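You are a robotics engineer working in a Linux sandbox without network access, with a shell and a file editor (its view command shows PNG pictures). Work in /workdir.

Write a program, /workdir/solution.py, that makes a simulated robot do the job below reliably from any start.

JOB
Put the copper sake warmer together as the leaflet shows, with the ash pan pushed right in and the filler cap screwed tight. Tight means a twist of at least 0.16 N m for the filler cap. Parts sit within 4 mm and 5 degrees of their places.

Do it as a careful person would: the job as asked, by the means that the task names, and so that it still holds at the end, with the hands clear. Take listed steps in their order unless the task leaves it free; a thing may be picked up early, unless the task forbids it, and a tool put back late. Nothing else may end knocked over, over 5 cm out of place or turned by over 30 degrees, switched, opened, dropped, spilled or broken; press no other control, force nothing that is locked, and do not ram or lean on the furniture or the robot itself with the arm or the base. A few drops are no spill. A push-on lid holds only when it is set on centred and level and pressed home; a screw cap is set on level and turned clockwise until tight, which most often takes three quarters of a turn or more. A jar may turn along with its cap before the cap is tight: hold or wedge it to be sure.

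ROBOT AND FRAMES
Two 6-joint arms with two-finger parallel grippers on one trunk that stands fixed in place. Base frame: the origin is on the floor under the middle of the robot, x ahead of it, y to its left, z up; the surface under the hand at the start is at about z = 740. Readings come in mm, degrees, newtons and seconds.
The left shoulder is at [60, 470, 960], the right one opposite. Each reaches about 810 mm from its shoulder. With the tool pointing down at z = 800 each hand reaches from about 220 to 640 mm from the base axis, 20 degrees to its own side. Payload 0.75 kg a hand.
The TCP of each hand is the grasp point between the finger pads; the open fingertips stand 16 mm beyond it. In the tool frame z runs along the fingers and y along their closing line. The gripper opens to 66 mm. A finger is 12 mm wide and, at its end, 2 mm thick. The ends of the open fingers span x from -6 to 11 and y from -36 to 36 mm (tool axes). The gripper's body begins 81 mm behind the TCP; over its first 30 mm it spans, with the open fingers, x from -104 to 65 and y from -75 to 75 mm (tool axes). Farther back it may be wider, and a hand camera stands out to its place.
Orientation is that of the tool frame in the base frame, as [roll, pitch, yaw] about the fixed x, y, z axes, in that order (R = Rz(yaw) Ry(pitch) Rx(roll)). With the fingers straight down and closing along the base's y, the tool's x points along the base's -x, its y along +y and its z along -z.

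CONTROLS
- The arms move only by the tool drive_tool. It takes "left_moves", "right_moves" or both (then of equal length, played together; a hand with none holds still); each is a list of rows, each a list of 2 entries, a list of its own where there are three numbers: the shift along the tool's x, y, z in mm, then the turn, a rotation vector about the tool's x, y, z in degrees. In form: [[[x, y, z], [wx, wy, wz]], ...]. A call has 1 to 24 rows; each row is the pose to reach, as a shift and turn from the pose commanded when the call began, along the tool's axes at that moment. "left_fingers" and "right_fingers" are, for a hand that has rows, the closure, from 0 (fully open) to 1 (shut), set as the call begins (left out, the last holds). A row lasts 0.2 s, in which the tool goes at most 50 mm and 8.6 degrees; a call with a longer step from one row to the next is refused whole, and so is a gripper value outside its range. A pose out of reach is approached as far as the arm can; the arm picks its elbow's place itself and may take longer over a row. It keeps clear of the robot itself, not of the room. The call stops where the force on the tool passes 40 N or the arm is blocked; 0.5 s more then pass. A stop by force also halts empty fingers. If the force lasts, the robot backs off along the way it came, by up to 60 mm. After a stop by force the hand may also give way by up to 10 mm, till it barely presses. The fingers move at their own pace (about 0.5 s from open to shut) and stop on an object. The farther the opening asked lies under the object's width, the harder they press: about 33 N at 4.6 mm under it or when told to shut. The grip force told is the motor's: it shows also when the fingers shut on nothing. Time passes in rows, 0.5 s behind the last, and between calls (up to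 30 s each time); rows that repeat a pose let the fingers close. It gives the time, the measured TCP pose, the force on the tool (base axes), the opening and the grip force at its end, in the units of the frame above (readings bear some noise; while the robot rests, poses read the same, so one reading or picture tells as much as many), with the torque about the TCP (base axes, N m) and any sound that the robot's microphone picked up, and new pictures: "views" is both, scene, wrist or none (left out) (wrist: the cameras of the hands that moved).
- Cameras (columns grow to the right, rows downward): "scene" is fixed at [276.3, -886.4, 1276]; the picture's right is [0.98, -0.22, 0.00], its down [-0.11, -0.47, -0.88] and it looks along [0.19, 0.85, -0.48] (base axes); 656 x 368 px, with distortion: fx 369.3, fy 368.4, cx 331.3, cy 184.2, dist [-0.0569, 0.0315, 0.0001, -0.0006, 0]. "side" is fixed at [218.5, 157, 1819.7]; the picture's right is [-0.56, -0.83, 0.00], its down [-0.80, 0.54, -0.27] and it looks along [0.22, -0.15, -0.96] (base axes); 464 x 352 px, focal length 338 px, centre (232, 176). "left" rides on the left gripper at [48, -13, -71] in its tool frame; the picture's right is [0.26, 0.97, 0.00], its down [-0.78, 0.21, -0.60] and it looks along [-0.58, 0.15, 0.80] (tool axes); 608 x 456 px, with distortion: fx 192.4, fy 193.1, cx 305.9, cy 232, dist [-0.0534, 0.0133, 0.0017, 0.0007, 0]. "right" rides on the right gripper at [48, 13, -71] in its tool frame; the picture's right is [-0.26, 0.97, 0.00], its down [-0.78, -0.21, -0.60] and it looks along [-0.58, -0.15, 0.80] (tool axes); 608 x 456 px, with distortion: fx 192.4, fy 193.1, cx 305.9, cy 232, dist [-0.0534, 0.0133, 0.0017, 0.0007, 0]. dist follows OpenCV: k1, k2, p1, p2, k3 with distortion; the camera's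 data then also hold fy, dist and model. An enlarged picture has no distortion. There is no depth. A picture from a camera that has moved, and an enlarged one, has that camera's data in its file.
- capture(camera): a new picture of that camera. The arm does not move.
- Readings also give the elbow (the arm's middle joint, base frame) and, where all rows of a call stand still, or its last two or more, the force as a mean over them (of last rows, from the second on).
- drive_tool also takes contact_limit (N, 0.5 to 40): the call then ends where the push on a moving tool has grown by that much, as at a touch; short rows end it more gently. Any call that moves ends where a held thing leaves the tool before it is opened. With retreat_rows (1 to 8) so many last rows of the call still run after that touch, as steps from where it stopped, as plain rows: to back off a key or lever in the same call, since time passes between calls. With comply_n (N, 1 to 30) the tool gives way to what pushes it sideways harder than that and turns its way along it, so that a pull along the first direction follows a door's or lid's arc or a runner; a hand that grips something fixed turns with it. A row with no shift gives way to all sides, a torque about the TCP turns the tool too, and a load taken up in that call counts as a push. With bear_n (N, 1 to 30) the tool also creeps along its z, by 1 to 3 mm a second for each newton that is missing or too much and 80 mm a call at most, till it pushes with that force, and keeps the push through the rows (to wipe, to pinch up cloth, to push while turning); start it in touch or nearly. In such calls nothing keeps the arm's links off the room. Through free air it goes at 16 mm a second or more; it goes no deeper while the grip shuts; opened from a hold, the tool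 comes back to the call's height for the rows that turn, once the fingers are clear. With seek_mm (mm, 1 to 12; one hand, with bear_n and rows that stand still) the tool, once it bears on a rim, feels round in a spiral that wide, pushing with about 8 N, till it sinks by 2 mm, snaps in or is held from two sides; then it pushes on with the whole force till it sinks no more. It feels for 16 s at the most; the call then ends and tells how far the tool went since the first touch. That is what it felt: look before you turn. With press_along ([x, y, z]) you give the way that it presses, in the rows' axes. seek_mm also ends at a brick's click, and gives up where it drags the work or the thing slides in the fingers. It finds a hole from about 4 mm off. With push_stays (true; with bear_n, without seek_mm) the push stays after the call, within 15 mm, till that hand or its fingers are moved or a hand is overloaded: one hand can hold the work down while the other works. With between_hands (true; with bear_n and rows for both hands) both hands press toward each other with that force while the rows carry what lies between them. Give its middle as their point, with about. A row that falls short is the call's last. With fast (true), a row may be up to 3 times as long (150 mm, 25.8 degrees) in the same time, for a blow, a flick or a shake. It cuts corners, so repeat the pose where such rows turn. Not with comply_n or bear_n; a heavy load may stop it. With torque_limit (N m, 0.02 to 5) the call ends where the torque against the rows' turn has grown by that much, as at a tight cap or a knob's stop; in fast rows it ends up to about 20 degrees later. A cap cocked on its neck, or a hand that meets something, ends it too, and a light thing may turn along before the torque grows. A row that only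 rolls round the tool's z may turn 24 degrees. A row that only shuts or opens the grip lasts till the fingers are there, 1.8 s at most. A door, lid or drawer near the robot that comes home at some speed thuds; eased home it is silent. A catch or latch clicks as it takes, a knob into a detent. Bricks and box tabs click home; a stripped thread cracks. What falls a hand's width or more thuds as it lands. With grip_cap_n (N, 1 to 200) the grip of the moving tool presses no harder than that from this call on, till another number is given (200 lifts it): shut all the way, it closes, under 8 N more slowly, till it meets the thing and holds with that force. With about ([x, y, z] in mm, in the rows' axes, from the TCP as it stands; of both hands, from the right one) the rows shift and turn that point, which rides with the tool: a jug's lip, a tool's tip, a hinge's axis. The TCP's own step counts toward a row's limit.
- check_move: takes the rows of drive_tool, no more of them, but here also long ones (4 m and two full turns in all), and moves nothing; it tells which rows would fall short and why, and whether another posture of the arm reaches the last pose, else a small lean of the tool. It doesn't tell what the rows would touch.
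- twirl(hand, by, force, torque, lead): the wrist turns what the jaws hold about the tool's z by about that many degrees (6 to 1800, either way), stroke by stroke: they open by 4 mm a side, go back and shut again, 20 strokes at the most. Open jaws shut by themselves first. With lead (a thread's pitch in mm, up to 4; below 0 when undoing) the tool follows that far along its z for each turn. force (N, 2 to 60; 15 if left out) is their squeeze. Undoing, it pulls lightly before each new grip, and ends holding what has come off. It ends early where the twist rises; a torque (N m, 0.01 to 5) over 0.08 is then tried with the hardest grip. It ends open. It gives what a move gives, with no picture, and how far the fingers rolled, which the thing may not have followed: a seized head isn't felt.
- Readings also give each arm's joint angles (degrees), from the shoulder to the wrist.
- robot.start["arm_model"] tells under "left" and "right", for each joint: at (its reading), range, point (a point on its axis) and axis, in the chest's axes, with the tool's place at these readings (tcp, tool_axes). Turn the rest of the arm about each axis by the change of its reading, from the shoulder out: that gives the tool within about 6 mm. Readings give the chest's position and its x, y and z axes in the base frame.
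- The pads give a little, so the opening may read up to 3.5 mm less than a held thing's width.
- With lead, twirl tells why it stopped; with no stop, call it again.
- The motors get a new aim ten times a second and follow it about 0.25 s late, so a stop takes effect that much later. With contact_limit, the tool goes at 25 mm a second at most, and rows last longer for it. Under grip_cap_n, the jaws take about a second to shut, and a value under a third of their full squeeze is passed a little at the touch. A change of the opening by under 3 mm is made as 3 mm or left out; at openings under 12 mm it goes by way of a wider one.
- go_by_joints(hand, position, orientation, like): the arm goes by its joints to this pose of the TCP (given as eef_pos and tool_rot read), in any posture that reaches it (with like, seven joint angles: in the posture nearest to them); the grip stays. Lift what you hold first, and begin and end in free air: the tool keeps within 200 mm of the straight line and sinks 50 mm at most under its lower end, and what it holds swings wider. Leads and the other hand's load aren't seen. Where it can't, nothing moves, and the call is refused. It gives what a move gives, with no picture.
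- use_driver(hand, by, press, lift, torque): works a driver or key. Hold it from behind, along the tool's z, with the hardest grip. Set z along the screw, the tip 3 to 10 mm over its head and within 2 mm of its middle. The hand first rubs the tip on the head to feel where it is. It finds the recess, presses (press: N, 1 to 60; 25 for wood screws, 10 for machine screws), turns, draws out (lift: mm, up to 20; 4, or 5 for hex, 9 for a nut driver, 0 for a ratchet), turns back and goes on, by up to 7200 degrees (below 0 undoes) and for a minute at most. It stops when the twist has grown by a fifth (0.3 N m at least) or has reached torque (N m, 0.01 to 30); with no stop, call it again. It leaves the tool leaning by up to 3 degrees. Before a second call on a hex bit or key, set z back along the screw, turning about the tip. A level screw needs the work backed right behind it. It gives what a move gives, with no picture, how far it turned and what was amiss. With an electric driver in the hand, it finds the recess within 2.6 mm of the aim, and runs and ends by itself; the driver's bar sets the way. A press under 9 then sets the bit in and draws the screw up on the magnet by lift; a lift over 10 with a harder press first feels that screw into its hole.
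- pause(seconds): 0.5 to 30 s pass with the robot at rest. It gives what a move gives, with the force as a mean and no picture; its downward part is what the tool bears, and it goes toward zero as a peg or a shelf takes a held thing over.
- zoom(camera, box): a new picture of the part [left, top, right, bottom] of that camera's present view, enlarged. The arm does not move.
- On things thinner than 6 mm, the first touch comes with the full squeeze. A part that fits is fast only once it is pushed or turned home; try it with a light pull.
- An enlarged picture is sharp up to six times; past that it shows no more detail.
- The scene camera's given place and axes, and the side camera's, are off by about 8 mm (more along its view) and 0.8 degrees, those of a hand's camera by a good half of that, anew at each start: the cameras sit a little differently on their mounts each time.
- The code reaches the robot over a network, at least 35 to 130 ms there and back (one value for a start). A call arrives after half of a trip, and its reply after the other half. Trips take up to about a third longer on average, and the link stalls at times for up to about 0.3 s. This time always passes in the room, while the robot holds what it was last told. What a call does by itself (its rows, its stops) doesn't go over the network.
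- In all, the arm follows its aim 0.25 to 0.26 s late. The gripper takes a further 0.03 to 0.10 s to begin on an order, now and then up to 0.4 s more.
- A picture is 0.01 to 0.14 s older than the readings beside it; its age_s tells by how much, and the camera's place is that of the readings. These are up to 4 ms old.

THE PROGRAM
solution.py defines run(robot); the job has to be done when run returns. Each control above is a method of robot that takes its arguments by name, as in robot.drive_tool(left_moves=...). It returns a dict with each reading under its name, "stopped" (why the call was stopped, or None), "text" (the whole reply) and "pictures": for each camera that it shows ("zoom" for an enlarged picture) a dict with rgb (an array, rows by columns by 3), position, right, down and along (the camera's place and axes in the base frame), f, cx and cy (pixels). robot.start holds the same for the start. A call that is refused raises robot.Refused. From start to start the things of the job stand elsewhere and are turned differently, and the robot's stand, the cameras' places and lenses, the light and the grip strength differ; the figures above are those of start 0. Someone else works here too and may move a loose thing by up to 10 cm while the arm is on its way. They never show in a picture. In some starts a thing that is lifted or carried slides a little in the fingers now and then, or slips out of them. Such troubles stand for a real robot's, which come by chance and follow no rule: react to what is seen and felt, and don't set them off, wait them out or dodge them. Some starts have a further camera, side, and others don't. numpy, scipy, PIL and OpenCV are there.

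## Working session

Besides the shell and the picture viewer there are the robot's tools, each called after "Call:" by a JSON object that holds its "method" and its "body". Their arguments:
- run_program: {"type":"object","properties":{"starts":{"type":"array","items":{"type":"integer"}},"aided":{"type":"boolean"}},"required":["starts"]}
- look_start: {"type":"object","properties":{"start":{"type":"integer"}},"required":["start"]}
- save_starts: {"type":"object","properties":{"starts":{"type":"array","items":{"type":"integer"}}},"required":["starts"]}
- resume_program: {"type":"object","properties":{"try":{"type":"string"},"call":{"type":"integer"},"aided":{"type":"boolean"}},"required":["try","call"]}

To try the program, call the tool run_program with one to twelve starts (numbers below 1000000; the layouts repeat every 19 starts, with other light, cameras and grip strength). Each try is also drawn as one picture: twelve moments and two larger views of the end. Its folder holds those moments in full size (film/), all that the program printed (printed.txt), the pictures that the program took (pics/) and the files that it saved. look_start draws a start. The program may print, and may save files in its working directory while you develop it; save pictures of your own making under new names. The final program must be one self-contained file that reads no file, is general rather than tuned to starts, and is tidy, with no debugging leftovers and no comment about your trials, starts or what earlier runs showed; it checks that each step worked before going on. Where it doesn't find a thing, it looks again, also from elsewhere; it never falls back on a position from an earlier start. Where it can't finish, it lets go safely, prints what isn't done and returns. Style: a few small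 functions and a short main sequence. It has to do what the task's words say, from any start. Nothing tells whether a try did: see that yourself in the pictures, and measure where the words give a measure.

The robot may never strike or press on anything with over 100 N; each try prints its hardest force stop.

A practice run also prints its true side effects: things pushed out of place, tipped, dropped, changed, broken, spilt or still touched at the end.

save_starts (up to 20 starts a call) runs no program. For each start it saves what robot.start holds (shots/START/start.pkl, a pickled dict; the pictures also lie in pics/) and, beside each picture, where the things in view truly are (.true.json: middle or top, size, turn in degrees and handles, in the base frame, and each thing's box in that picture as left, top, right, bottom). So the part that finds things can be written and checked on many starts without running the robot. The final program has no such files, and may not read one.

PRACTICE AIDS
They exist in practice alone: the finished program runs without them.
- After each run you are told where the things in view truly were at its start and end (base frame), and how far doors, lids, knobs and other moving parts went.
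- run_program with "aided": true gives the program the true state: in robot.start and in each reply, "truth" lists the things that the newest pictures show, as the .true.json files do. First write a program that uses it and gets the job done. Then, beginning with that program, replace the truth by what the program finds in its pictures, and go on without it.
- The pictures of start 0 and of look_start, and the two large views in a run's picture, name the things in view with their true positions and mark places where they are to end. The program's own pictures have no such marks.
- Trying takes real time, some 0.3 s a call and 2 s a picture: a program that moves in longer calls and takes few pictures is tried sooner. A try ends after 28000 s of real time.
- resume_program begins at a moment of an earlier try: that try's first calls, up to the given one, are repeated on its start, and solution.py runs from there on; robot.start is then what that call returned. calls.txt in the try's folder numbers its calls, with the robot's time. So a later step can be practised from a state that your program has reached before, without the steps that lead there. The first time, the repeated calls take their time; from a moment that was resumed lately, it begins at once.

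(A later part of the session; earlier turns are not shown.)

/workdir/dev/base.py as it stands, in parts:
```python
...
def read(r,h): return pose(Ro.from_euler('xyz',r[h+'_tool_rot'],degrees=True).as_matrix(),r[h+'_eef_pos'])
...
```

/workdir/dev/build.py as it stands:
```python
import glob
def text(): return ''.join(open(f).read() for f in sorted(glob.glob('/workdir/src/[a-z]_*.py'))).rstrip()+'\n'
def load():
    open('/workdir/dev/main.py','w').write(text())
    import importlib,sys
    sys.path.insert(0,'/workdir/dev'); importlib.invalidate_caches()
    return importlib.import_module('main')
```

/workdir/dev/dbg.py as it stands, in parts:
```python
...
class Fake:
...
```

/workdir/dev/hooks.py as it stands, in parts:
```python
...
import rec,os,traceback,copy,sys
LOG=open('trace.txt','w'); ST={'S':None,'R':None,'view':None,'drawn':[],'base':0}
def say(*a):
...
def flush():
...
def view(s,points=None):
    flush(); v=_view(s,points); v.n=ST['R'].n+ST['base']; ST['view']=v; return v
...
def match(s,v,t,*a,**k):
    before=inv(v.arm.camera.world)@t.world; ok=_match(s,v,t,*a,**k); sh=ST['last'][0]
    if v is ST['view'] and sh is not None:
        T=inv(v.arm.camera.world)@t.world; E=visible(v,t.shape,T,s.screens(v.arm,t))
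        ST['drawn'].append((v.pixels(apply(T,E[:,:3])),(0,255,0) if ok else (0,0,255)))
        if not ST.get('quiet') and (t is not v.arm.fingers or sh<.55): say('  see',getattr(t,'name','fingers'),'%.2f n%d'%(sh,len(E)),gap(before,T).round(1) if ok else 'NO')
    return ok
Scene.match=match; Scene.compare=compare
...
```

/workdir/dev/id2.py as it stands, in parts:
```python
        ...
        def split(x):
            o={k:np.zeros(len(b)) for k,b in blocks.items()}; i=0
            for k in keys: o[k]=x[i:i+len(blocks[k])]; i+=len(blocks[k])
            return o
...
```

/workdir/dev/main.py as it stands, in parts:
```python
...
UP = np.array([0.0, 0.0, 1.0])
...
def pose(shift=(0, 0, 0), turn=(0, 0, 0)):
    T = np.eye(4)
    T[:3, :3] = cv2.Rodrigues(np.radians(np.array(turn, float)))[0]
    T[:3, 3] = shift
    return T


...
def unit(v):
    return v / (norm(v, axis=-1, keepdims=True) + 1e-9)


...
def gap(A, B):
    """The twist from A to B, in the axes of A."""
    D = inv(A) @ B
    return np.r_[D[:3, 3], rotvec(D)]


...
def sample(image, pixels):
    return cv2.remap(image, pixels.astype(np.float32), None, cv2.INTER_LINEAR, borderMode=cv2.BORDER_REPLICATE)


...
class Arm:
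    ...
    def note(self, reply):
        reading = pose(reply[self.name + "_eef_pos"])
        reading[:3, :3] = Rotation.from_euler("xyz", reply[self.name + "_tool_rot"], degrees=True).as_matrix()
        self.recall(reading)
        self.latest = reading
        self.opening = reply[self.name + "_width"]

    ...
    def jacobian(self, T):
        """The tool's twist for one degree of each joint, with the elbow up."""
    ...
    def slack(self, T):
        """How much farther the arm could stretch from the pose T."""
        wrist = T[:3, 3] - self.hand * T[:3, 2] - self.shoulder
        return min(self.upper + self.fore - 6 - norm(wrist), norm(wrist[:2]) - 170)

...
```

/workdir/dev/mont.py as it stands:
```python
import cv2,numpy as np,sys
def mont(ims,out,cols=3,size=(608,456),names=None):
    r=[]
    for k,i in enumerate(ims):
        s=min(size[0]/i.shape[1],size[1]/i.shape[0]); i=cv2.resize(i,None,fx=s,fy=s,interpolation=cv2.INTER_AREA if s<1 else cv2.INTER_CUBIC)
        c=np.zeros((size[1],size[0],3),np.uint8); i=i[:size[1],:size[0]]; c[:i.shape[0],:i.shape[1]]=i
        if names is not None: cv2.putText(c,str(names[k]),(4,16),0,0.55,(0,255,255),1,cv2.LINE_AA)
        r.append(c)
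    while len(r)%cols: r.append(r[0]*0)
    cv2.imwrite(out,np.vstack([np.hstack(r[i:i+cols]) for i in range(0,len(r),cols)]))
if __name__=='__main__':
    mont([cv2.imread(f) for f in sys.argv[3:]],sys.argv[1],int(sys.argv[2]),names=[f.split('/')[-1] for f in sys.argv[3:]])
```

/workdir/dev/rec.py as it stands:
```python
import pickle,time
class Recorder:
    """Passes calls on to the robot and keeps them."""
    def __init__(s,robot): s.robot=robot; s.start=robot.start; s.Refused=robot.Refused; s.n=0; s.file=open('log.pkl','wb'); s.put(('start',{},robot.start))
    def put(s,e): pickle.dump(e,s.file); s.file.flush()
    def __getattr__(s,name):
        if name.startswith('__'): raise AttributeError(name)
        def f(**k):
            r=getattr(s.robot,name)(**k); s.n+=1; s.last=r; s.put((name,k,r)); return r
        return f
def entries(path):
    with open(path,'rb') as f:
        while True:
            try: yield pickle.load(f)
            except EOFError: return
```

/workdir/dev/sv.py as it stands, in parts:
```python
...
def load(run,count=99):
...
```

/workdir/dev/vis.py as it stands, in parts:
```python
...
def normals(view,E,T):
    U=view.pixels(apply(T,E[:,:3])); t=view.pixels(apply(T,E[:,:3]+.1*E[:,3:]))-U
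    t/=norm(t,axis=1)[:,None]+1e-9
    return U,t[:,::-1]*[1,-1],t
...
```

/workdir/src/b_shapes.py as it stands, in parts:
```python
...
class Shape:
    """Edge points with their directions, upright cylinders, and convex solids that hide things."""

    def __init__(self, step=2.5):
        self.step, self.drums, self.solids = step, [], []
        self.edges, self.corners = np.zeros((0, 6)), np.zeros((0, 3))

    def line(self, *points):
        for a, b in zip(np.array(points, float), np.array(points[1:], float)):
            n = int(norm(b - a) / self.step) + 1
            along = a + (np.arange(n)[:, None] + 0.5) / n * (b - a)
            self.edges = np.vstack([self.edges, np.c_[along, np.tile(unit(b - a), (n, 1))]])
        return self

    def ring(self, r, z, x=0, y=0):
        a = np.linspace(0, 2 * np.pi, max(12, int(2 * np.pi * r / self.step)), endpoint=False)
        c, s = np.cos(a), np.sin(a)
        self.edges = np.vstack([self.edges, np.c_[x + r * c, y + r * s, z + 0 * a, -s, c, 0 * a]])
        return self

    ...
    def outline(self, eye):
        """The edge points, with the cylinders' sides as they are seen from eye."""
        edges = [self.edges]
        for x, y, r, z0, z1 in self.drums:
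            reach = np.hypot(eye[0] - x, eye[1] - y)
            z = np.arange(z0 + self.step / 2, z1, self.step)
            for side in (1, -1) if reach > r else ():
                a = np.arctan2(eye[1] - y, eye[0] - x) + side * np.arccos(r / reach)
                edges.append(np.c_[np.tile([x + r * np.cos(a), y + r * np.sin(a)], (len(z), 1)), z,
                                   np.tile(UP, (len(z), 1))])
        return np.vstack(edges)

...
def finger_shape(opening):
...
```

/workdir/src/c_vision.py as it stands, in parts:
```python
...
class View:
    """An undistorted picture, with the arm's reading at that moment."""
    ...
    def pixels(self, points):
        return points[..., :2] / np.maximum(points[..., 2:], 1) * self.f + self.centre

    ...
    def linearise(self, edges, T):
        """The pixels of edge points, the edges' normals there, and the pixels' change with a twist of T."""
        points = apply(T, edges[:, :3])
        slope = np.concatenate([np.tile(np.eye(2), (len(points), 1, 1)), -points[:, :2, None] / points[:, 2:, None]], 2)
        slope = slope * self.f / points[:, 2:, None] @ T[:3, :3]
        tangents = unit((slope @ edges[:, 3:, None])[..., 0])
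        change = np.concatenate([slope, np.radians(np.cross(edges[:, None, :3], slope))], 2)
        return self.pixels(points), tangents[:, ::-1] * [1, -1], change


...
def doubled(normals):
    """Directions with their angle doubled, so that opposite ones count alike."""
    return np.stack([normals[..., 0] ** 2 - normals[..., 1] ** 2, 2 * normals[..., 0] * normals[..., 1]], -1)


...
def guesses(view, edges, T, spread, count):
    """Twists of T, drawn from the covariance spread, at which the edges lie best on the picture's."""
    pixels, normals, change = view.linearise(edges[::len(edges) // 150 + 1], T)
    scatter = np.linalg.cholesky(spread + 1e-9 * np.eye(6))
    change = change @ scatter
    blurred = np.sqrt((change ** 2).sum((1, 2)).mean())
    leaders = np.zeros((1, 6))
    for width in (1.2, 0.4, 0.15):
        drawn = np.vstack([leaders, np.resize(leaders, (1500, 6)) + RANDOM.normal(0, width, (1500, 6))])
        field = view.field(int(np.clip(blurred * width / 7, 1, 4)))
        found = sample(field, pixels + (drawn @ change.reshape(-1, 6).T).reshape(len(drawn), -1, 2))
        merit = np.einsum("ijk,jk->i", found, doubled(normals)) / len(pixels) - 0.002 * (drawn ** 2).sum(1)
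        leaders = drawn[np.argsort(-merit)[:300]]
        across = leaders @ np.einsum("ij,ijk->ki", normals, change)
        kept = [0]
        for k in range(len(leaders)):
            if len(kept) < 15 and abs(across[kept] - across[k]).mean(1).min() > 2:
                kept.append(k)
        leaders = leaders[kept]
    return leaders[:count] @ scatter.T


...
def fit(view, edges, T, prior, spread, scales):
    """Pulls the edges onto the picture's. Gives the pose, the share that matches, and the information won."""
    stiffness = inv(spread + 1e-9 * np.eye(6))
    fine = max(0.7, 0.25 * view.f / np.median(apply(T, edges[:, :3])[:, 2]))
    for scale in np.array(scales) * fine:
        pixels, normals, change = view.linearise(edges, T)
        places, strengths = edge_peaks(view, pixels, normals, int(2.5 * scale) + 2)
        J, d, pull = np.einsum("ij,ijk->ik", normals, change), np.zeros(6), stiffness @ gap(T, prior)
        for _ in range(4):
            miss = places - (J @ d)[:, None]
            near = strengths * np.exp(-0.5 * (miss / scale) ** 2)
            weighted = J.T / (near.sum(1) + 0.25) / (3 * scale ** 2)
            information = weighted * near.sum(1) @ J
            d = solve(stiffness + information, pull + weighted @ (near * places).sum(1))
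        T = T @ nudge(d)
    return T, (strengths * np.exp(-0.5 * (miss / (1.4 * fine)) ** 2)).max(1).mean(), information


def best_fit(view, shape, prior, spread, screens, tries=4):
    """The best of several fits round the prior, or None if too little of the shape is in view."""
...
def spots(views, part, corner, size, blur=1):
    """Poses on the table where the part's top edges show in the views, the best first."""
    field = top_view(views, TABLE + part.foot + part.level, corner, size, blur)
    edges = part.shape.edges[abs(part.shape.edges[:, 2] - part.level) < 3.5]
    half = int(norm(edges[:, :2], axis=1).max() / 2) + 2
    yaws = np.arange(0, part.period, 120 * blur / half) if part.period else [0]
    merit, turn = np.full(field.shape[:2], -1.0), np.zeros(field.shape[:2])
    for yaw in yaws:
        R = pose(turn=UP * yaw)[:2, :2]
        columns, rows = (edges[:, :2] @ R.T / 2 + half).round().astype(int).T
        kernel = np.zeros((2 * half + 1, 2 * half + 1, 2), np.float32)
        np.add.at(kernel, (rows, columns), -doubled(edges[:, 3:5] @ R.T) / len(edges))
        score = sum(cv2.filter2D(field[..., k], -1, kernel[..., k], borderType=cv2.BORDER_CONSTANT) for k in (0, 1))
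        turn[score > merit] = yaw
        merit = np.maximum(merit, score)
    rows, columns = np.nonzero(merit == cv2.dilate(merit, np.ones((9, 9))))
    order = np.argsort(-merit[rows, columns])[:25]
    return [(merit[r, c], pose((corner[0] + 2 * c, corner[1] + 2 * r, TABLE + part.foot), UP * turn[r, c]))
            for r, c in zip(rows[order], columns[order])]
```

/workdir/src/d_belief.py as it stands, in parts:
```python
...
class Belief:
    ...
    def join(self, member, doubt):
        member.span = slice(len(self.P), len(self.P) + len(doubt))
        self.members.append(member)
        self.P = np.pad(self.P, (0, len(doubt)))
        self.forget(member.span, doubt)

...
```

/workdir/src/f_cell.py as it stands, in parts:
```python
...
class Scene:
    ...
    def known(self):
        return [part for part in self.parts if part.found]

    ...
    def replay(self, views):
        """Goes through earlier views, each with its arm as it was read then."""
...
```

```bash
cd /workdir/runs/014_start4; sed 's/  */ /g' trace.txt | awk '/CHECKPOINT survey/{p=1} p' | cut -c1-150 | (head -42; echo ...; tail -36); ls ov | tr '\n' ' '
```

```text
#26 CHECKPOINT survey
#26 draw_near
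#26 set_aside ash pan left
#26 carry left ash pan
#26 take left ash pan tilt10 hd90
#27 mv r [ -70. -139. 51.] miss [-0.1 -0.6 0.8 0.3 -0.4 -0.2] F [ 3. 0. -5.] w66.0 
#28 grip 32 -> 32.0
#29 mv l [ 53. -322. -78.] miss [-1. 1.2 -5.2 1.2 0.3 -0.2] F [-7. 9. -4.] w32.0 
#30 mv l [ 1. -1. -143.] miss [ 1.3 -0.1 -0.3 -0.2 -0.1 -0.1] F [ 2. -3. 4.] w32.0 
#31 see ash pan 0.64 n362 [-0.5 0.4 1. -0. 0.5 0.3]
#32 mv l [ 0. 1. -38.] miss [0. 0. 0.3 0.2 0.1 0. ] F [ 2. -3. 4.] w32.0 
#33 see ash pan 0.64 n186 [-0.7 0.9 -0.8 -0. 0.1 0. ]
#34 mv l [ 1. 1. -31.] miss [ 0.8 -0.1 0.1 -0.1 0.2 0.4] F [ 0. -1. 4.] w32.0 
#35 grip 0 -> 15.3
#36 mv l [ 0. 0. 60.] miss [ 1.5 0.9 -0.3 0.1 -0.1 0.2] F [-0. -1. -9.] w15.3 
#37 see ash pan 0.69 n195 [-1.6 2.6 -0.8 0.1 1.3 0.4]
#38 mv l [ 0. 0. 98.] miss [0.1 1. 0.1 0.1 0. 0.1] F [ 0. 0. -8.] w15.3 
#39 mv l [-128. 135. -0.] miss [-0.6 -0.5 -0.2 -0.5 -0.5 -0. ] F [ 7. -7. -2.] w15.3 
#40 mv l [ 1. 1. -131.] miss [ 0.1 0.3 0.4 -0.2 0.2 0.4] F [ 2. -1. 4.] w15.3 
#41 see ash pan 0.65 n198 [ 0.4 0.4 0. 0.8 1.1 -0.2]
#42 mv l [ 0. 0. -26.] miss [ 3.2 -1.9 2.2 -0.2 -0.2 0.1] F [-6. 6. 10.] w15.3 
#42 let_go left
#43 mv l [0. 0. 0.] miss [ 0.3 -0.2 0. -0.1 0.1 0.1] F [-7. 6. 12.] w15.3 
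#44 grip 32 -> 32.2
#45 mv l [ 0. 0. 45.] miss [ 3.8 -0.5 0.4 -0.1 -0.3 0.2] F [-1. 1. -8.] w32.2 
#46 see ash pan 0.70 n331 [ 0.4 -2. 2. 0.4 -0.1 -0.3]
#46 set_aside beaker lid right
#46 carry right beaker lid
#46 take right beaker lid tilt15 hd30
#47 mv l [ 0. 0. 172.] miss [-0.4 3.7 -0.6 -0.2 -0.3 0.4] F [ 2. 0. -7.] w32.2 
#48 mv l [ 58. 182. 71.] miss [ 0.5 -0.6 -2.1 -1.1 0.6 0.2] F [-6. -2. -5.] w32.2 
#49 grip 34 -> 34.1
#50 mv r [127. 247. -74.] miss [ 0.1 0.2 -5.6 -0.9 0.4 -0.2] F [-7. -6. -1.] w34.1 
#51 mv r [ -0. -0. -146.] miss [-0.8 0.3 0.6 -0.1 0.3 -0. ] F [1. 1. 4.] w34.1 
#52 see beaker lid 0.74 n233 [-2.2 -1.5 1. 0.1 -0. -0. ]
#53 mv r [ 0. -2. -39.] miss [0.9 2. 0.2 0. 0. 0.4] F [1. 2. 5.] w34.1 
#54 see beaker lid 0.83 n233 [-0.3 -0.4 -0.4 0. 0.1 0. ]
#55 mv r [-1. -2. -4.] miss [-0.3 -0.1 -0.4 0.4 -0.1 0.1] F [3. 1. 4.] w34.1 
#56 mv r [ 0. 0. -13.] miss [ 0.8 0.7 1.1 0.3 -0.3 -0. ] F [-6. -5. 4.] w34.1 
#57 grip 0 -> 13.3
#58 mv r [ 0. 0. 60.] miss [-0.6 0.2 -0.6 0.1 0. -0. ] F [ 1. -1. -9.] w13.3 
#59 see beaker lid 0.81 n179 [-0.1 1.4 0.4 0.2 0. -0. ]
...
#109 see filler cap 0.75 n131 [ 0.9 1.6 0.2 -0. -0. -0. ]
#109 take right body tilt30 hd-180
#110 grip 30 -> 29.9
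#111 mv r [ 0. 0. 172.] miss [-1.4 -2. -0.7 -0.1 0.3 0.2] F [ 1. 1. -7.] w29.9 
#112 mv r [232. 16. 1.] miss [ 3.3 0.3 -5. 0.2 0.7 -0.3] F [-18. -13. -5.] w29.9 
#113 mv r [ -3. -0. -48.] miss [-2.1 0.6 -9.8 -0.6 0.8 -0.1] F [10. 7. 2.] w29.9 
#114 see body 0.55 n345 [ 4. -5.3 1.1 -0.1 0.1 1. ]
#115 mv r [ -2. -4. -28.] miss [-0.4 1.8 2.1 0. 0. 0.4] F [2. 1. 4.] w29.9 
#116 see body 0.54 n206 [-0.4 -2.2 0.4 0. -0. -0.2]
#117 mv r [-2. -1. -5.] miss [-1.3 -0.6 -3.5 -0.1 0.1 -0.3] F [18. 12. -4.] w29.9 
#118 mv r [1. 1. 4.] miss [-0.5 0.7 1.9 0.2 -0.2 0.2] F [-9. -8. -0.] w29.9 
#119 mv r [ 0. -1. -27.] miss [-0.6 1.5 7. 0.7 -0.4 0.6] F [1. 0. 9.] w29.4 
#120 mv r [ 1. -1. -7.] miss [-0.7 5.7 2.3 0.2 -0.4 0.4] F [-12. -8. 4.] w29.6 
#121 mv r [ 1. -6. -2.] miss [-1.4 5.5 2.3 0.2 -0.6 0.6] F [16. 13. -3.] w29.9 
#122 grip 0 -> 8.1
#123 mv r [0. 0. 0.] miss [ 0. 0.1 0.1 -0. -0.1 -0.1] F [11. 10. -4.] w8.1 [0. 0. 5.]
#124 mv r [-56. 28. -3.] miss [ 8.9 -5.2 2.5 -0.4 0.6 -2.6] F [19. -0. -0.] w9.1 [-6.28 3.1 4.98]
#125 mv r [-70. 36. -3.] miss [ 21.2 -10.7 2.3 0.2 1. -5.8] F [-10. -9. -0.] w10.9 stopped in row 11 (right hand): the arm was blocked; the commanded 
#125 let_go right
#126 mv r [0. 0. 0.] miss [ 0.1 0. 0. 0.1 0.2 -0.1] F [-9. -9. -1.] w10.7 
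#127 grip 30 -> 29.6
#128 mv r [ 0. 0. 45.] miss [ 1.3 0.4 -10.6 -0.8 -0.3 1.7] F [ 2. 2. -7.] w29.6 
#129 mv r [ 0. 0. 83.] miss [ 1.5 -0.1 1.1 -0.2 -0.1 -0.3] F [ 2. 2. -7.] w29.6 
#130 mv r [-45. 15. 19.] miss [ 2.5 -0.5 1.1 0.1 0. 0. ] F [-10. -18. -6.] w29.6 
#131 see body 0.26 n581 NO
#131 see body 0.24 n581 NO
#131 File "/workdir/dev/hooks.py", line 48, in g
 say(name,*[x.name for x in a if hasattr(x,'name')],*['tilt%.0f hd%.0f'%(np.degrees(np.arccos(-x[2,2])),heading(x[:3,1])-90) for x in a if name=='take
 ~^^^^^^^^
 File "/workdir/dev/main.py", line 966, in draw_near
 scene.look(arm, [body], body.corners)
 ~~~~~~~~~~^^^^^^^^^^^^^^^^^^^^^^^^^^^
 File "/workdir/dev/main.py", line 794, in look
 raise Missing(thing)
main.Missing: the body is not where it was

003.jpg 005.jpg 007.jpg 009.jpg 011.jpg 013.jpg 016.jpg 018.jpg 020.jpg 022.jpg 024.jpg 026.jpg 031.jpg 033.jpg 037.jpg 041.jpg 046.jpg 052.jpg 054.jpg 059.jpg 063.jpg 068.jpg 073.jpg 075.jpg 079.jpg 083.jpg 088.jpg 093.jpg 095.jpg 100.jpg 104.jpg 109.jpg 114.jpg 116.jpg 131.jpg 
```

View /workdir/runs/014_start4/film.png

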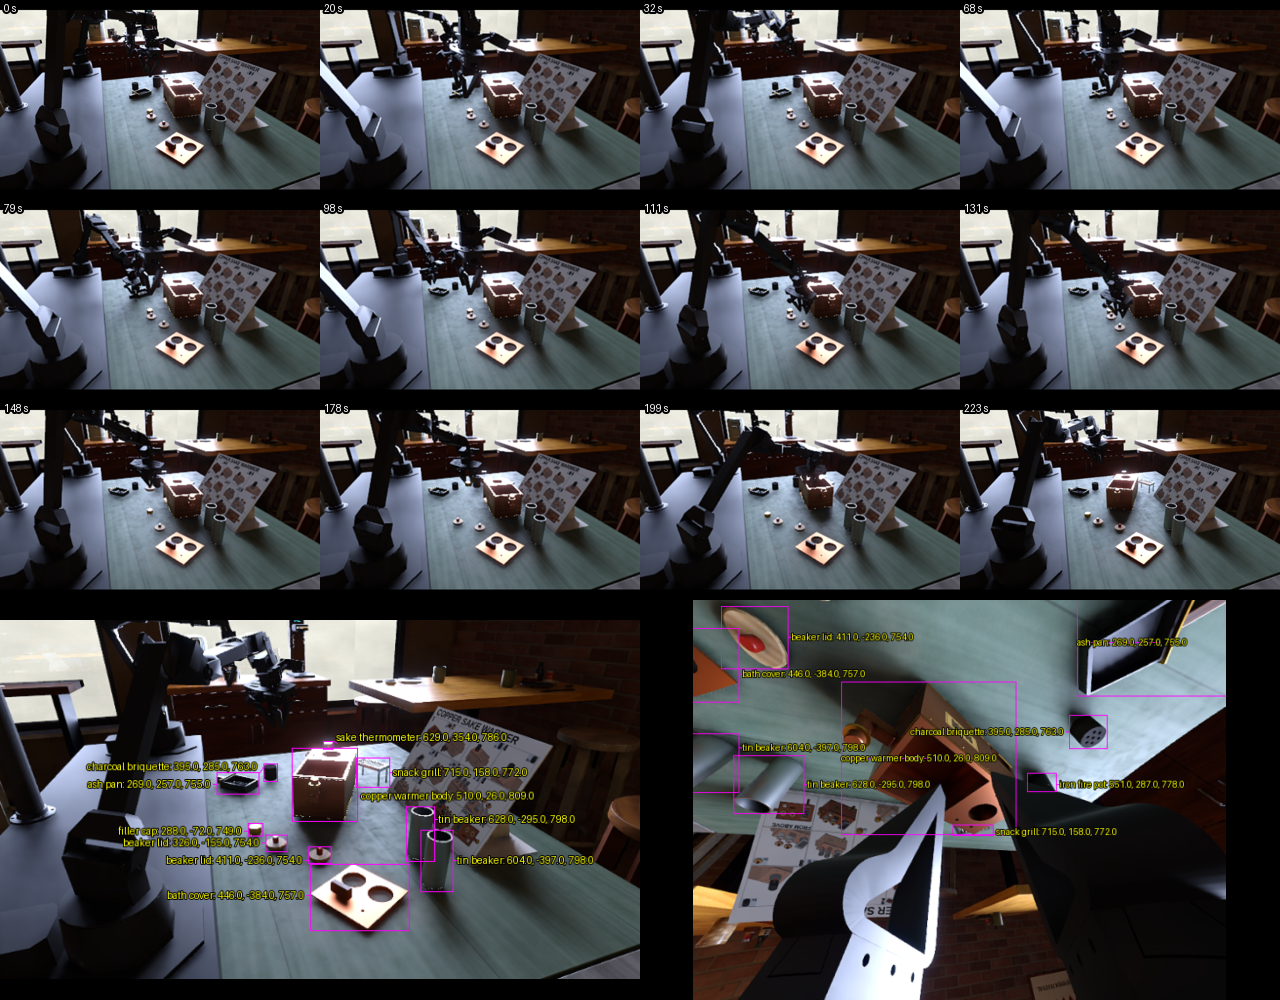

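```bash
cd /workdir/runs/014_start4; python3 ../../dev/mont.py ../../pics/a.png 3 ov/033.jpg ov/037.jpg ov/059.jpg ov/114.jpg ov/116.jpg ov/131.jpg; wc -l ../../src/*; python3 - <<'E'
import sys; sys.path.insert(0,'/workdir/dev')
from rec import entries
for i,(n,k,r) in enumerate(entries('log.pkl')):
    if i==125: print(r['text'][:500])
E
```

```text
   95 ../../src/a_geometry.py
  150 ../../src/b_shapes.py
  164 ../../src/c_vision.py
   81 ../../src/d_belief.py
  158 ../../src/e_arm.py
  148 ../../src/f_cell.py
  114 ../../src/g_hands.py
   59 ../../src/h_body.py
  969 total
clock: 213.8
left_eef_pos: [302.4, 471.2, 1048.3]
left_tool_rot: [-178.2, 1.1, -178.5]
left_wrist_force: [0.0, -0.1, 0.3]
left_wrist_torque: [0.0, -0.02, -0.01]
left_width: 32.2
left_grasp_force: 0.0
left_joint angles: [-1.7, -22.7, 0.0, 115.0, 1.8, 86.7, -0.4]
left_elbow: [-0.9, 468.0, 1260.0]
right_eef_pos: [416.2, 0.5, 866.2]
right_tool_rot: [178.9, 32.2, -112.9]
right_wrist_force: [-10.4, -9.1, -0.1]
right_wrist_torque: [0.14, -0.66, -0.66]
right_width: 10.9
right_grasp_force: 33.2
right_joi
```

View /workdir/pics/a.png

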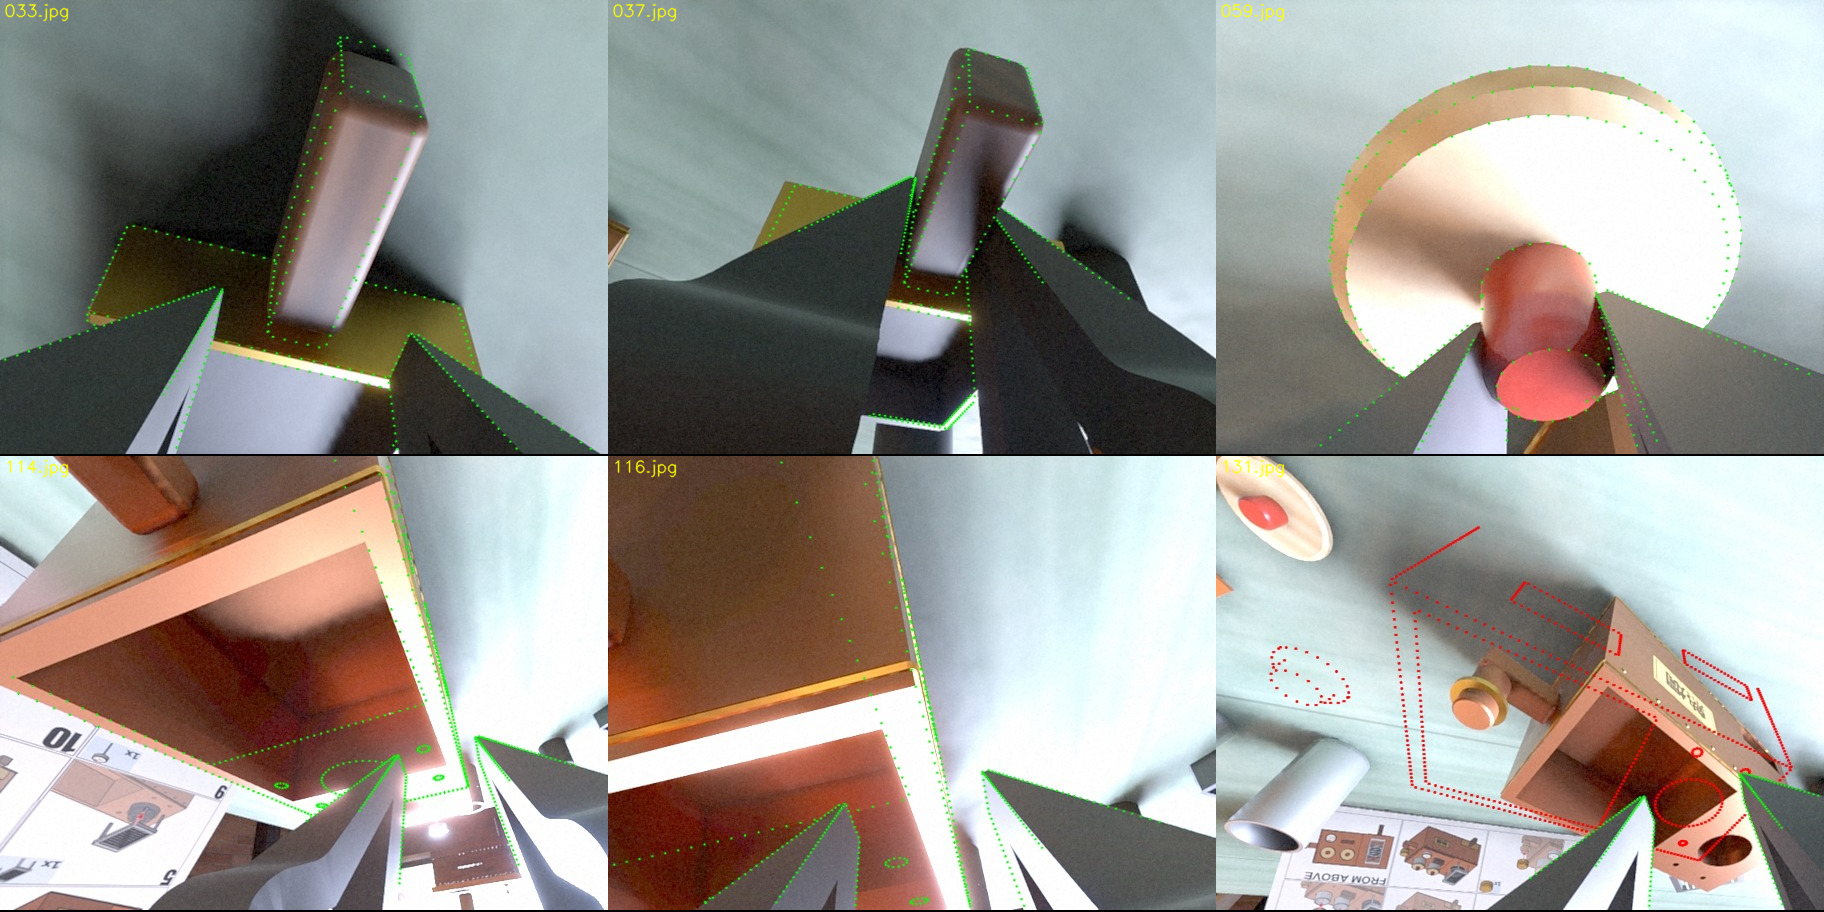

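```bash
cd /workdir; python3 - <<'E'
s=open('dev/hooks.py').read()
s=s.replace('''    if v is ST['view'] and sh is not None:
''','''    if v is ST['view'] and sh is not None:
        key=lambda x:getattr(x,'name',None) or v.arm.opening
        others=[x for x in s.known()+[v.arm.fingers] if x is not t]; G=ST['last'][1][0]
        pickle.dump(dict(n=v.n-ST['base'],name=key(t),prior=before,T=inv(v.arm.camera.world)@t.world,ok=ok,share=sh,cam=v.arm.camera.world,carrier=getattr(t.carrier,'name',None),screens=[(key(x),inv(x.world)@v.arm.camera.world) for x in others]),CASES); CASES.flush()
''')
s=s.replace("LOG=open('trace.txt','w');","LOG=open('trace.txt','w'); CASES=open('cases.pkl','wb');")
open('dev/hooks.py','w').write(s)
E
cat > dev/replay.py <<'E'
"""Runs a try's solution.py against its recorded replies, in /tmp/replay."""
import sys,os,shutil,runpy
sys.path.insert(0,'/workdir/dev')
from rec import entries
run=os.path.abspath(sys.argv[1]); shutil.rmtree('/tmp/replay',ignore_errors=True); os.makedirs('/tmp/replay'); os.chdir('/tmp/replay')
class Robot:
    class Refused(Exception): pass
    def __init__(s): s.es=entries(run+'/log.pkl'); s.start=next(s.es)[2]
    def __getattr__(s,name):
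        def f(**k):
            n,_,r=next(s.es); assert n==name,(n,name); return r
        return f
runpy.run_path(run+'/solution.py')['run'](Robot())
E
python3 dev/replay.py runs/014_start4; cp /tmp/replay/cases.pkl runs/014_start4/
cat > dev/cases.py <<'E'
from dbg import *
from rec import entries
from mont import mont
import types,glob,sys
S0=Scene(Fake(pickle.load(open('/workdir/shots/0/start.pkl','rb'))))
SH={p.name:p.shape for p in S0.parts}; FS={}
def shape(k):
    if isinstance(k,str): return SH[k]
    k=round(k,1)
    if k not in FS: FS[k]=finger_shape(k)
    return FS[k]
def cases(run,keep=lambda c:True):
    cs=[c for c in entries(run+'/cases.pkl') if keep(c)]; need={c['n'] for c in cs}
    for i,(n,k,r) in enumerate(entries(run+'/log.pkl')):
        if i in need:
            v=View(r['pictures']['zoom'],S0.left)
            for c in cs:
                if c['n']==i: yield dict(c,view=v,shape=shape(c['name']),scr=[(shape(k),B) for k,B in c['screens']],run=run)
E
python3 - <<'E'
s=open('/workdir/src/c_vision.py').read()
s=s.replace('''        """The pixels of edge points, the edges' normals there, and the pixels' change with a twist of T."""''','''        """The pixels of edge points, the normals and weights there, and the pixels' change with a twist of T."""''')
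s=s.replace('''        tangents = unit((slope @ edges[:, 3:, None])[..., 0])
''','''        tangents = (slope @ edges[:, 3:, None])[..., 0]
''')
s=s.replace('''return self.pixels(points), tangents[:, ::-1] * [1, -1], change''','''return self.pixels(points), unit(tangents[:, ::-1] * [1, -1]), np.minimum(1, norm(tangents, axis=1) / 5), change''')
s=s.replace('pixels, normals, change = view.linearise(edges[::','pixels, normals, weights, change = view.linearise(edges[::')
s=s.replace('''np.einsum("ijk,jk->i", found, doubled(normals)) / len(pixels)''','''np.einsum("ijk,jk->i", found, doubled(normals) * weights[:, None]) / weights.sum()''')
s=s.replace('pixels, normals, change = view.linearise(edges, T)','pixels, normals, weights, change = view.linearise(edges, T)')
s=s.replace('weighted = J.T / (near.sum(1) + 0.25)','weighted = J.T * weights / (near.sum(1) + 0.25)')
s=s.replace('''    return T, (strengths * np.exp(-0.5 * (miss / (1.4 * fine)) ** 2)).max(1).mean(), information
''','''    matched = (strengths * np.exp(-0.5 * (miss / (1.4 * fine)) ** 2)).max(1)
    facing = weights[:, None] * (1.1 + doubled(normals) @ unit(np.array([[1, 0], [1, 1], [0, 1], [-1, 1]])).T)
    facing = np.c_[facing, 2.2 * weights[:, None] - facing]
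    return T, (np.average(matched, weights=weights) + (matched @ facing / facing.sum(0)).min()) / 2, information
''')
open('/workdir/src/c_vision.py','w').write(s)
s=open('/workdir/src/b_shapes.py').read()
s=s.replace('np.tile(unit(b - a), (n, 1))','np.tile((b - a) / n, (n, 1))')
s=s.replace('''        c, s = np.cos(a), np.sin(a)
        self.edges = np.vstack([self.edges, np.c_[x + r * c, y + r * s, z + 0 * a, -s, c, 0 * a]])''','''        c, s = r * np.cos(a), r * np.sin(a)
        self.edges = np.vstack([self.edges, np.c_[x + c, y + s, z + 0 * a, -s * a[1], c * a[1], 0 * a]])''')
s=s.replace('np.tile(UP, (len(z), 1))','np.tile(UP * self.step, (len(z), 1))')
s=s.replace('Edge points with their directions,','Edge points with their steps along the edge,')
open('/workdir/src/b_shapes.py','w').write(s)
s=open('/workdir/src/c_vision.py').read()
s=s.replace('-doubled(edges[:, 3:5] @ R.T)','-doubled(unit(edges[:, 3:])[:, :2] @ R.T)')
open('/workdir/src/c_vision.py','w').write(s)
E
cat > dev/c1.py <<'E'
from cases import *
rng=np.random.default_rng(1); rows={}
for run in sorted(sum((glob.glob('/workdir/runs/'+a) for a in sys.argv[1:]),[])):
  for c in cases(run,lambda c:isinstance(c['name'],str)):
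    sp=np.diag([3,3,1,.3,.3,2.])**2
    r=best_fit(c['view'],c['shape'],c['T'],sp,c['scr'])
    if r is None: continue
    bad=[]
    for k in range(8):
        a=k*np.pi/4; d=rng.uniform(25,100); q=best_fit(c['view'],c['shape'],c['T']@pose([d*np.cos(a),d*np.sin(a),0]),np.diag([5,5,1,.3,.3,3.])**2,c['scr'])
        if q is not None and norm(gap(q[0],r[0])[:3])>8: bad.append(q[1])
    rows.setdefault(c['name'],[]).append('%d:%.0f/%.0f'%(c['n'],100*r[1],100*max(bad,default=0)))
for k,v in rows.items(): print(k,' '.join(v))
E
cd dev; python3 c1.py '014*'
```

```text
FAILED Missing('the body is not where it was')
body 3:87/43 5:84/43 7:86/32 9:84/40 11:93/80 13:88/64 16:86/45 18:85/36 20:85/44 22:66/35 24:57/58 26:75/56 26:75/54 114:50/59 116:55/67 131:19/31 131:21/28
bath cover 26:89/38
beaker 26:60/52 26:63/40
beaker lid 26:62/24 26:46/38 52:72/43 54:81/33 59:79/56 63:67/30 68:75/23 73:68/45 75:79/25 79:70/31 83:65/49 88:66/32
filler cap 26:73/31 93:68/41 95:67/39 100:76/26 104:63/0 109:70/16
ash pan 31:67/34 33:68/34 37:65/40 41:61/51 46:70/44
```

```bash
cd /workdir; cat > dev/c2.py <<'E'
from cases import *
import main
def mk(c0,kt,wide):
    def edge_peaks(view, pixels, normals, reach):
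        steps = np.arange(-reach - 2, reach + 3)[:, None] * normals[:, None] + pixels[:, None]
        aside = normals[:, None, ::-1] * [wide, -wide]
        profiles = np.array([sample(view.tone, steps + k * aside) for k in (-1,-.5, 0,.5, 1)])
        profile = profiles.mean(0)
        slope = norm(profile[:, 2:] - profile[:, :-2], axis=2) / 2
        slant = norm(profiles[-1]+profiles[-2] - profiles[0]-profiles[1], axis=2)[:, 2:-2] / (3*wide)
        a, b, c = slope[:, :-2], slope[:, 1:-1], slope[:, 2:]
        peak = (b >= a) & (b > c)
        places = np.arange(-reach, reach + 1) + peak * 0.5 * (a - c) / np.minimum(a - 2 * b + c, -1e-9)
        return places, peak * b ** 2 / (b ** 2 + c0 ** 2 + (kt*slant)**2)
    return edge_peaks
cs=list(cases('/workdir/runs/014_start4',lambda c:isinstance(c['name'],str) and c['n'] not in(114,116,131,24,22) and (c['n']!=26)))
for par in ((.03,0,1.5),(.03,3,2),(.02,3,2),(.02,3,3),(.015,3,3),(.02,5,3),(.012,4,4)):
    main.edge_peaks=mk(*par); rng=np.random.default_rng(1); T=[];F=[]
    for c in cs:
        r=best_fit(c['view'],c['shape'],c['T'],np.diag([1,1,1,.3,.3,1.])**2,c['scr']); T.append(r[1])
        for k in range(4):
            a=rng.uniform(0,7); d=rng.uniform(25,100); q=best_fit(c['view'],c['shape'],c['T']@pose([d*np.cos(a),d*np.sin(a),0]),np.diag([5,5,1,.3,.3,3.])**2,c['scr'])
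            if q is not None and norm(gap(q[0],r[0])[:3])>8: F.append(q[1])
    print(par,'true',np.percentile(T,[0,10,50]),'false',np.percentile(F,[50,90,97,100]))
E
cd dev; python3 c2.py
```

```text
(0.03, 0, 1.5) true [0.61 0.66 0.72] false [0.26 0.38 0.43 0.7 ]
(0.03, 3, 2) true [0.47 0.54 0.64] false [0.14 0.26 0.37 0.54]
(0.02, 3, 2) true [0.48 0.55 0.65] false [0.16 0.29 0.38 0.55]
(0.02, 3, 3) true [0.49 0.56 0.66] false [0.16 0.29 0.36 0.57]
(0.015, 3, 3) true [0.49 0.57 0.66] false [0.19 0.29 0.37 0.63]
(0.02, 5, 3) true [0.43 0.49 0.59] false [0.13 0.24 0.32 0.51]
(0.012, 4, 4) true [0.48 0.55 0.64] false [0.16 0.26 0.35 0.6 ]
```

```bash
cd /workdir; python3 - <<'E'
import sys; sys.path.insert(0,'/workdir/dev')
from dbg import *
from rec import entries
a=None
for i,(n,k,r) in enumerate(entries('runs/014_start4/log.pkl')):
    if i==0: a=Scene(Fake(r)).right
    if n=='drive_tool' and 'right_moves' in k and (i in(50,51) or 110<=i<=130):
        a.note(r); print(i,len(k['right_moves']),np.array(r['right_joint angles'])[[0,1,3,4,5,6]],'slack %.0f'%a.slack(a.reading),'Jz',a.jacobian(a.reading)[2,1:3],r['clock'],[l for l in r['text'].split('\n') if ':' not in l[:22]], r['stopped'])
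E
```

```text
50 14 [35.6  8.5 97.  -2.8 57.3  9.5] slack 156 Jz [-7.88 -6.09] 108.5 ["right joints allow a turn about the tool's z of: [160.0, -180.0]"] None
51 8 [ 35.3  21.1 109.6  -2.8  31.4   9.8] slack 204 Jz [-7.9  -5.04] 110.7 ["right joints allow a turn about the tool's z of: [160.0, -180.0]"] None
110 4 [ 61.1  25.6 107.1  -0.3  28.6   3.2] slack 194 Jz [-8.17 -4.97] 190.4 ["right joints allow a turn about the tool's z of: [170.0, -180.0]"] None
111 9 [61.   9.9 94.3 -0.1 57.6  3. ] slack 146 Jz [-8.1  -6.17] 192.8 ["right joints allow a turn about the tool's z of: [170.0, -170.0]"] None
112 12 [ 35.5  42.8  45.9  23.3  69.5 -48.3] slack 22 Jz [-10.85  -6.53] 195.8 ["right joints allow a turn about the tool's z of: [220.0, -120.0]"] None
113 4 [ 36.   43.2  55.8  24.2  60.4 -52.5] slack 39 Jz [-10.78  -6.44] 197.2 ["right joints allow a turn about the tool's z of: [220.0, -120.0]"] None
115 4 [ 35.8  43.7  60.1  25.9  56.2 -57.1] slack 48 Jz [-10.72  -6.35] 198.8 ["right joints allow a turn about the tool's z of: [230.0, -110.0]"] None
117 3 [ 36.   43.2  62.6  26.1  53.9 -57. ] slack 54 Jz [-10.67  -6.32] 200.3 ["right joints allow a turn about the tool's z of: [230.0, -110.0]"] None
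118 3 [ 36.   43.1  61.8  26.1  54.7 -57.2] slack 52 Jz [-10.69  -6.35] 201.5 ["right joints allow a turn about the tool's z of: [230.0, -110.0]"] None
119 5 [ 35.9  44.5  63.3  27.6  52.  -59.7] slack 56 Jz [-10.7   -6.28] 203.1 ["right joints allow a turn about the tool's z of: [230.0, -110.0]"] None
120 3 [ 36.5  45.4  62.4  26.8  51.9 -58.5] slack 53 Jz [-10.75  -6.29] 204.3 ["right joints allow a turn about the tool's z of: [230.0, -110.0]"] None
121 3 [ 36.5  45.3  62.7  26.9  51.6 -59. ] slack 54 Jz [-10.74  -6.29] 205.5 ["right joints allow a turn about the tool's z of: [230.0, -110.0]"] None
122 4 [ 36.4  45.1  62.9  27.   51.3 -58.8] slack 55 Jz [-10.75  -6.3 ] 207.1 ["right joints allow a turn about the tool's z of: [230.0, -110.0]"] None
123 3 [ 36.5  45.   63.1  26.9  51.1 -58.6] slack 55 Jz [-10.75  -6.31] 208.4 ["right joints allow a turn about the tool's z of: [230.0, -110.0]"] None
124 10 [ 42.5  39.2  73.9  23.7  42.  -45.7] slack 82 Jz [-10.48  -6.36] 211.0 ["right joints allow a turn about the tool's z of: [220.0, -120.0]"] None
125 11 [ 49.3  35.2  81.7  19.   33.9 -31.2] slack 105 Jz [-10.28  -6.42] 213.8 ["right joints allow a turn about the tool's z of: [200.0, -140.0]", 'stopped in row 11 (right hand): the arm was blocked; the commanded pose is now the measured one'] stopped in row 11 (right hand): the arm was blocked; the commanded pose is now the measured one
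126 3 [ 49.3  35.2  81.7  19.   34.  -31.1] slack 105 Jz [-10.28  -6.42] 215.1 ["right joints allow a turn about the tool's z of: [210.0, -140.0]"] None
127 4 [ 49.3  35.2  81.6  19.1  34.  -33. ] slack 105 Jz [-10.29  -6.42] 216.7 ["right joints allow a turn about the tool's z of: [210.0, -140.0]"] None
128 5 [ 49.1  33.   78.2  17.1  40.3 -32.1] slack 95 Jz [-10.31  -6.59] 218.3 ["right joints allow a turn about the tool's z of: [200.0, -140.0]"] None
129 6 [ 49.2  28.8  68.8  13.4  53.4 -26.8] slack 69 Jz [-10.33  -6.89] 220.1 ["right joints allow a turn about the tool's z of: [200.0, -140.0]"] None
130 12 [59.9 36.7 47.9 -8.1 79.3 33. ] slack 24 Jz [-10.15  -6.18] 223.2 ["right joints allow a turn about the tool's z of: [140.0, -200.0]"] None
```

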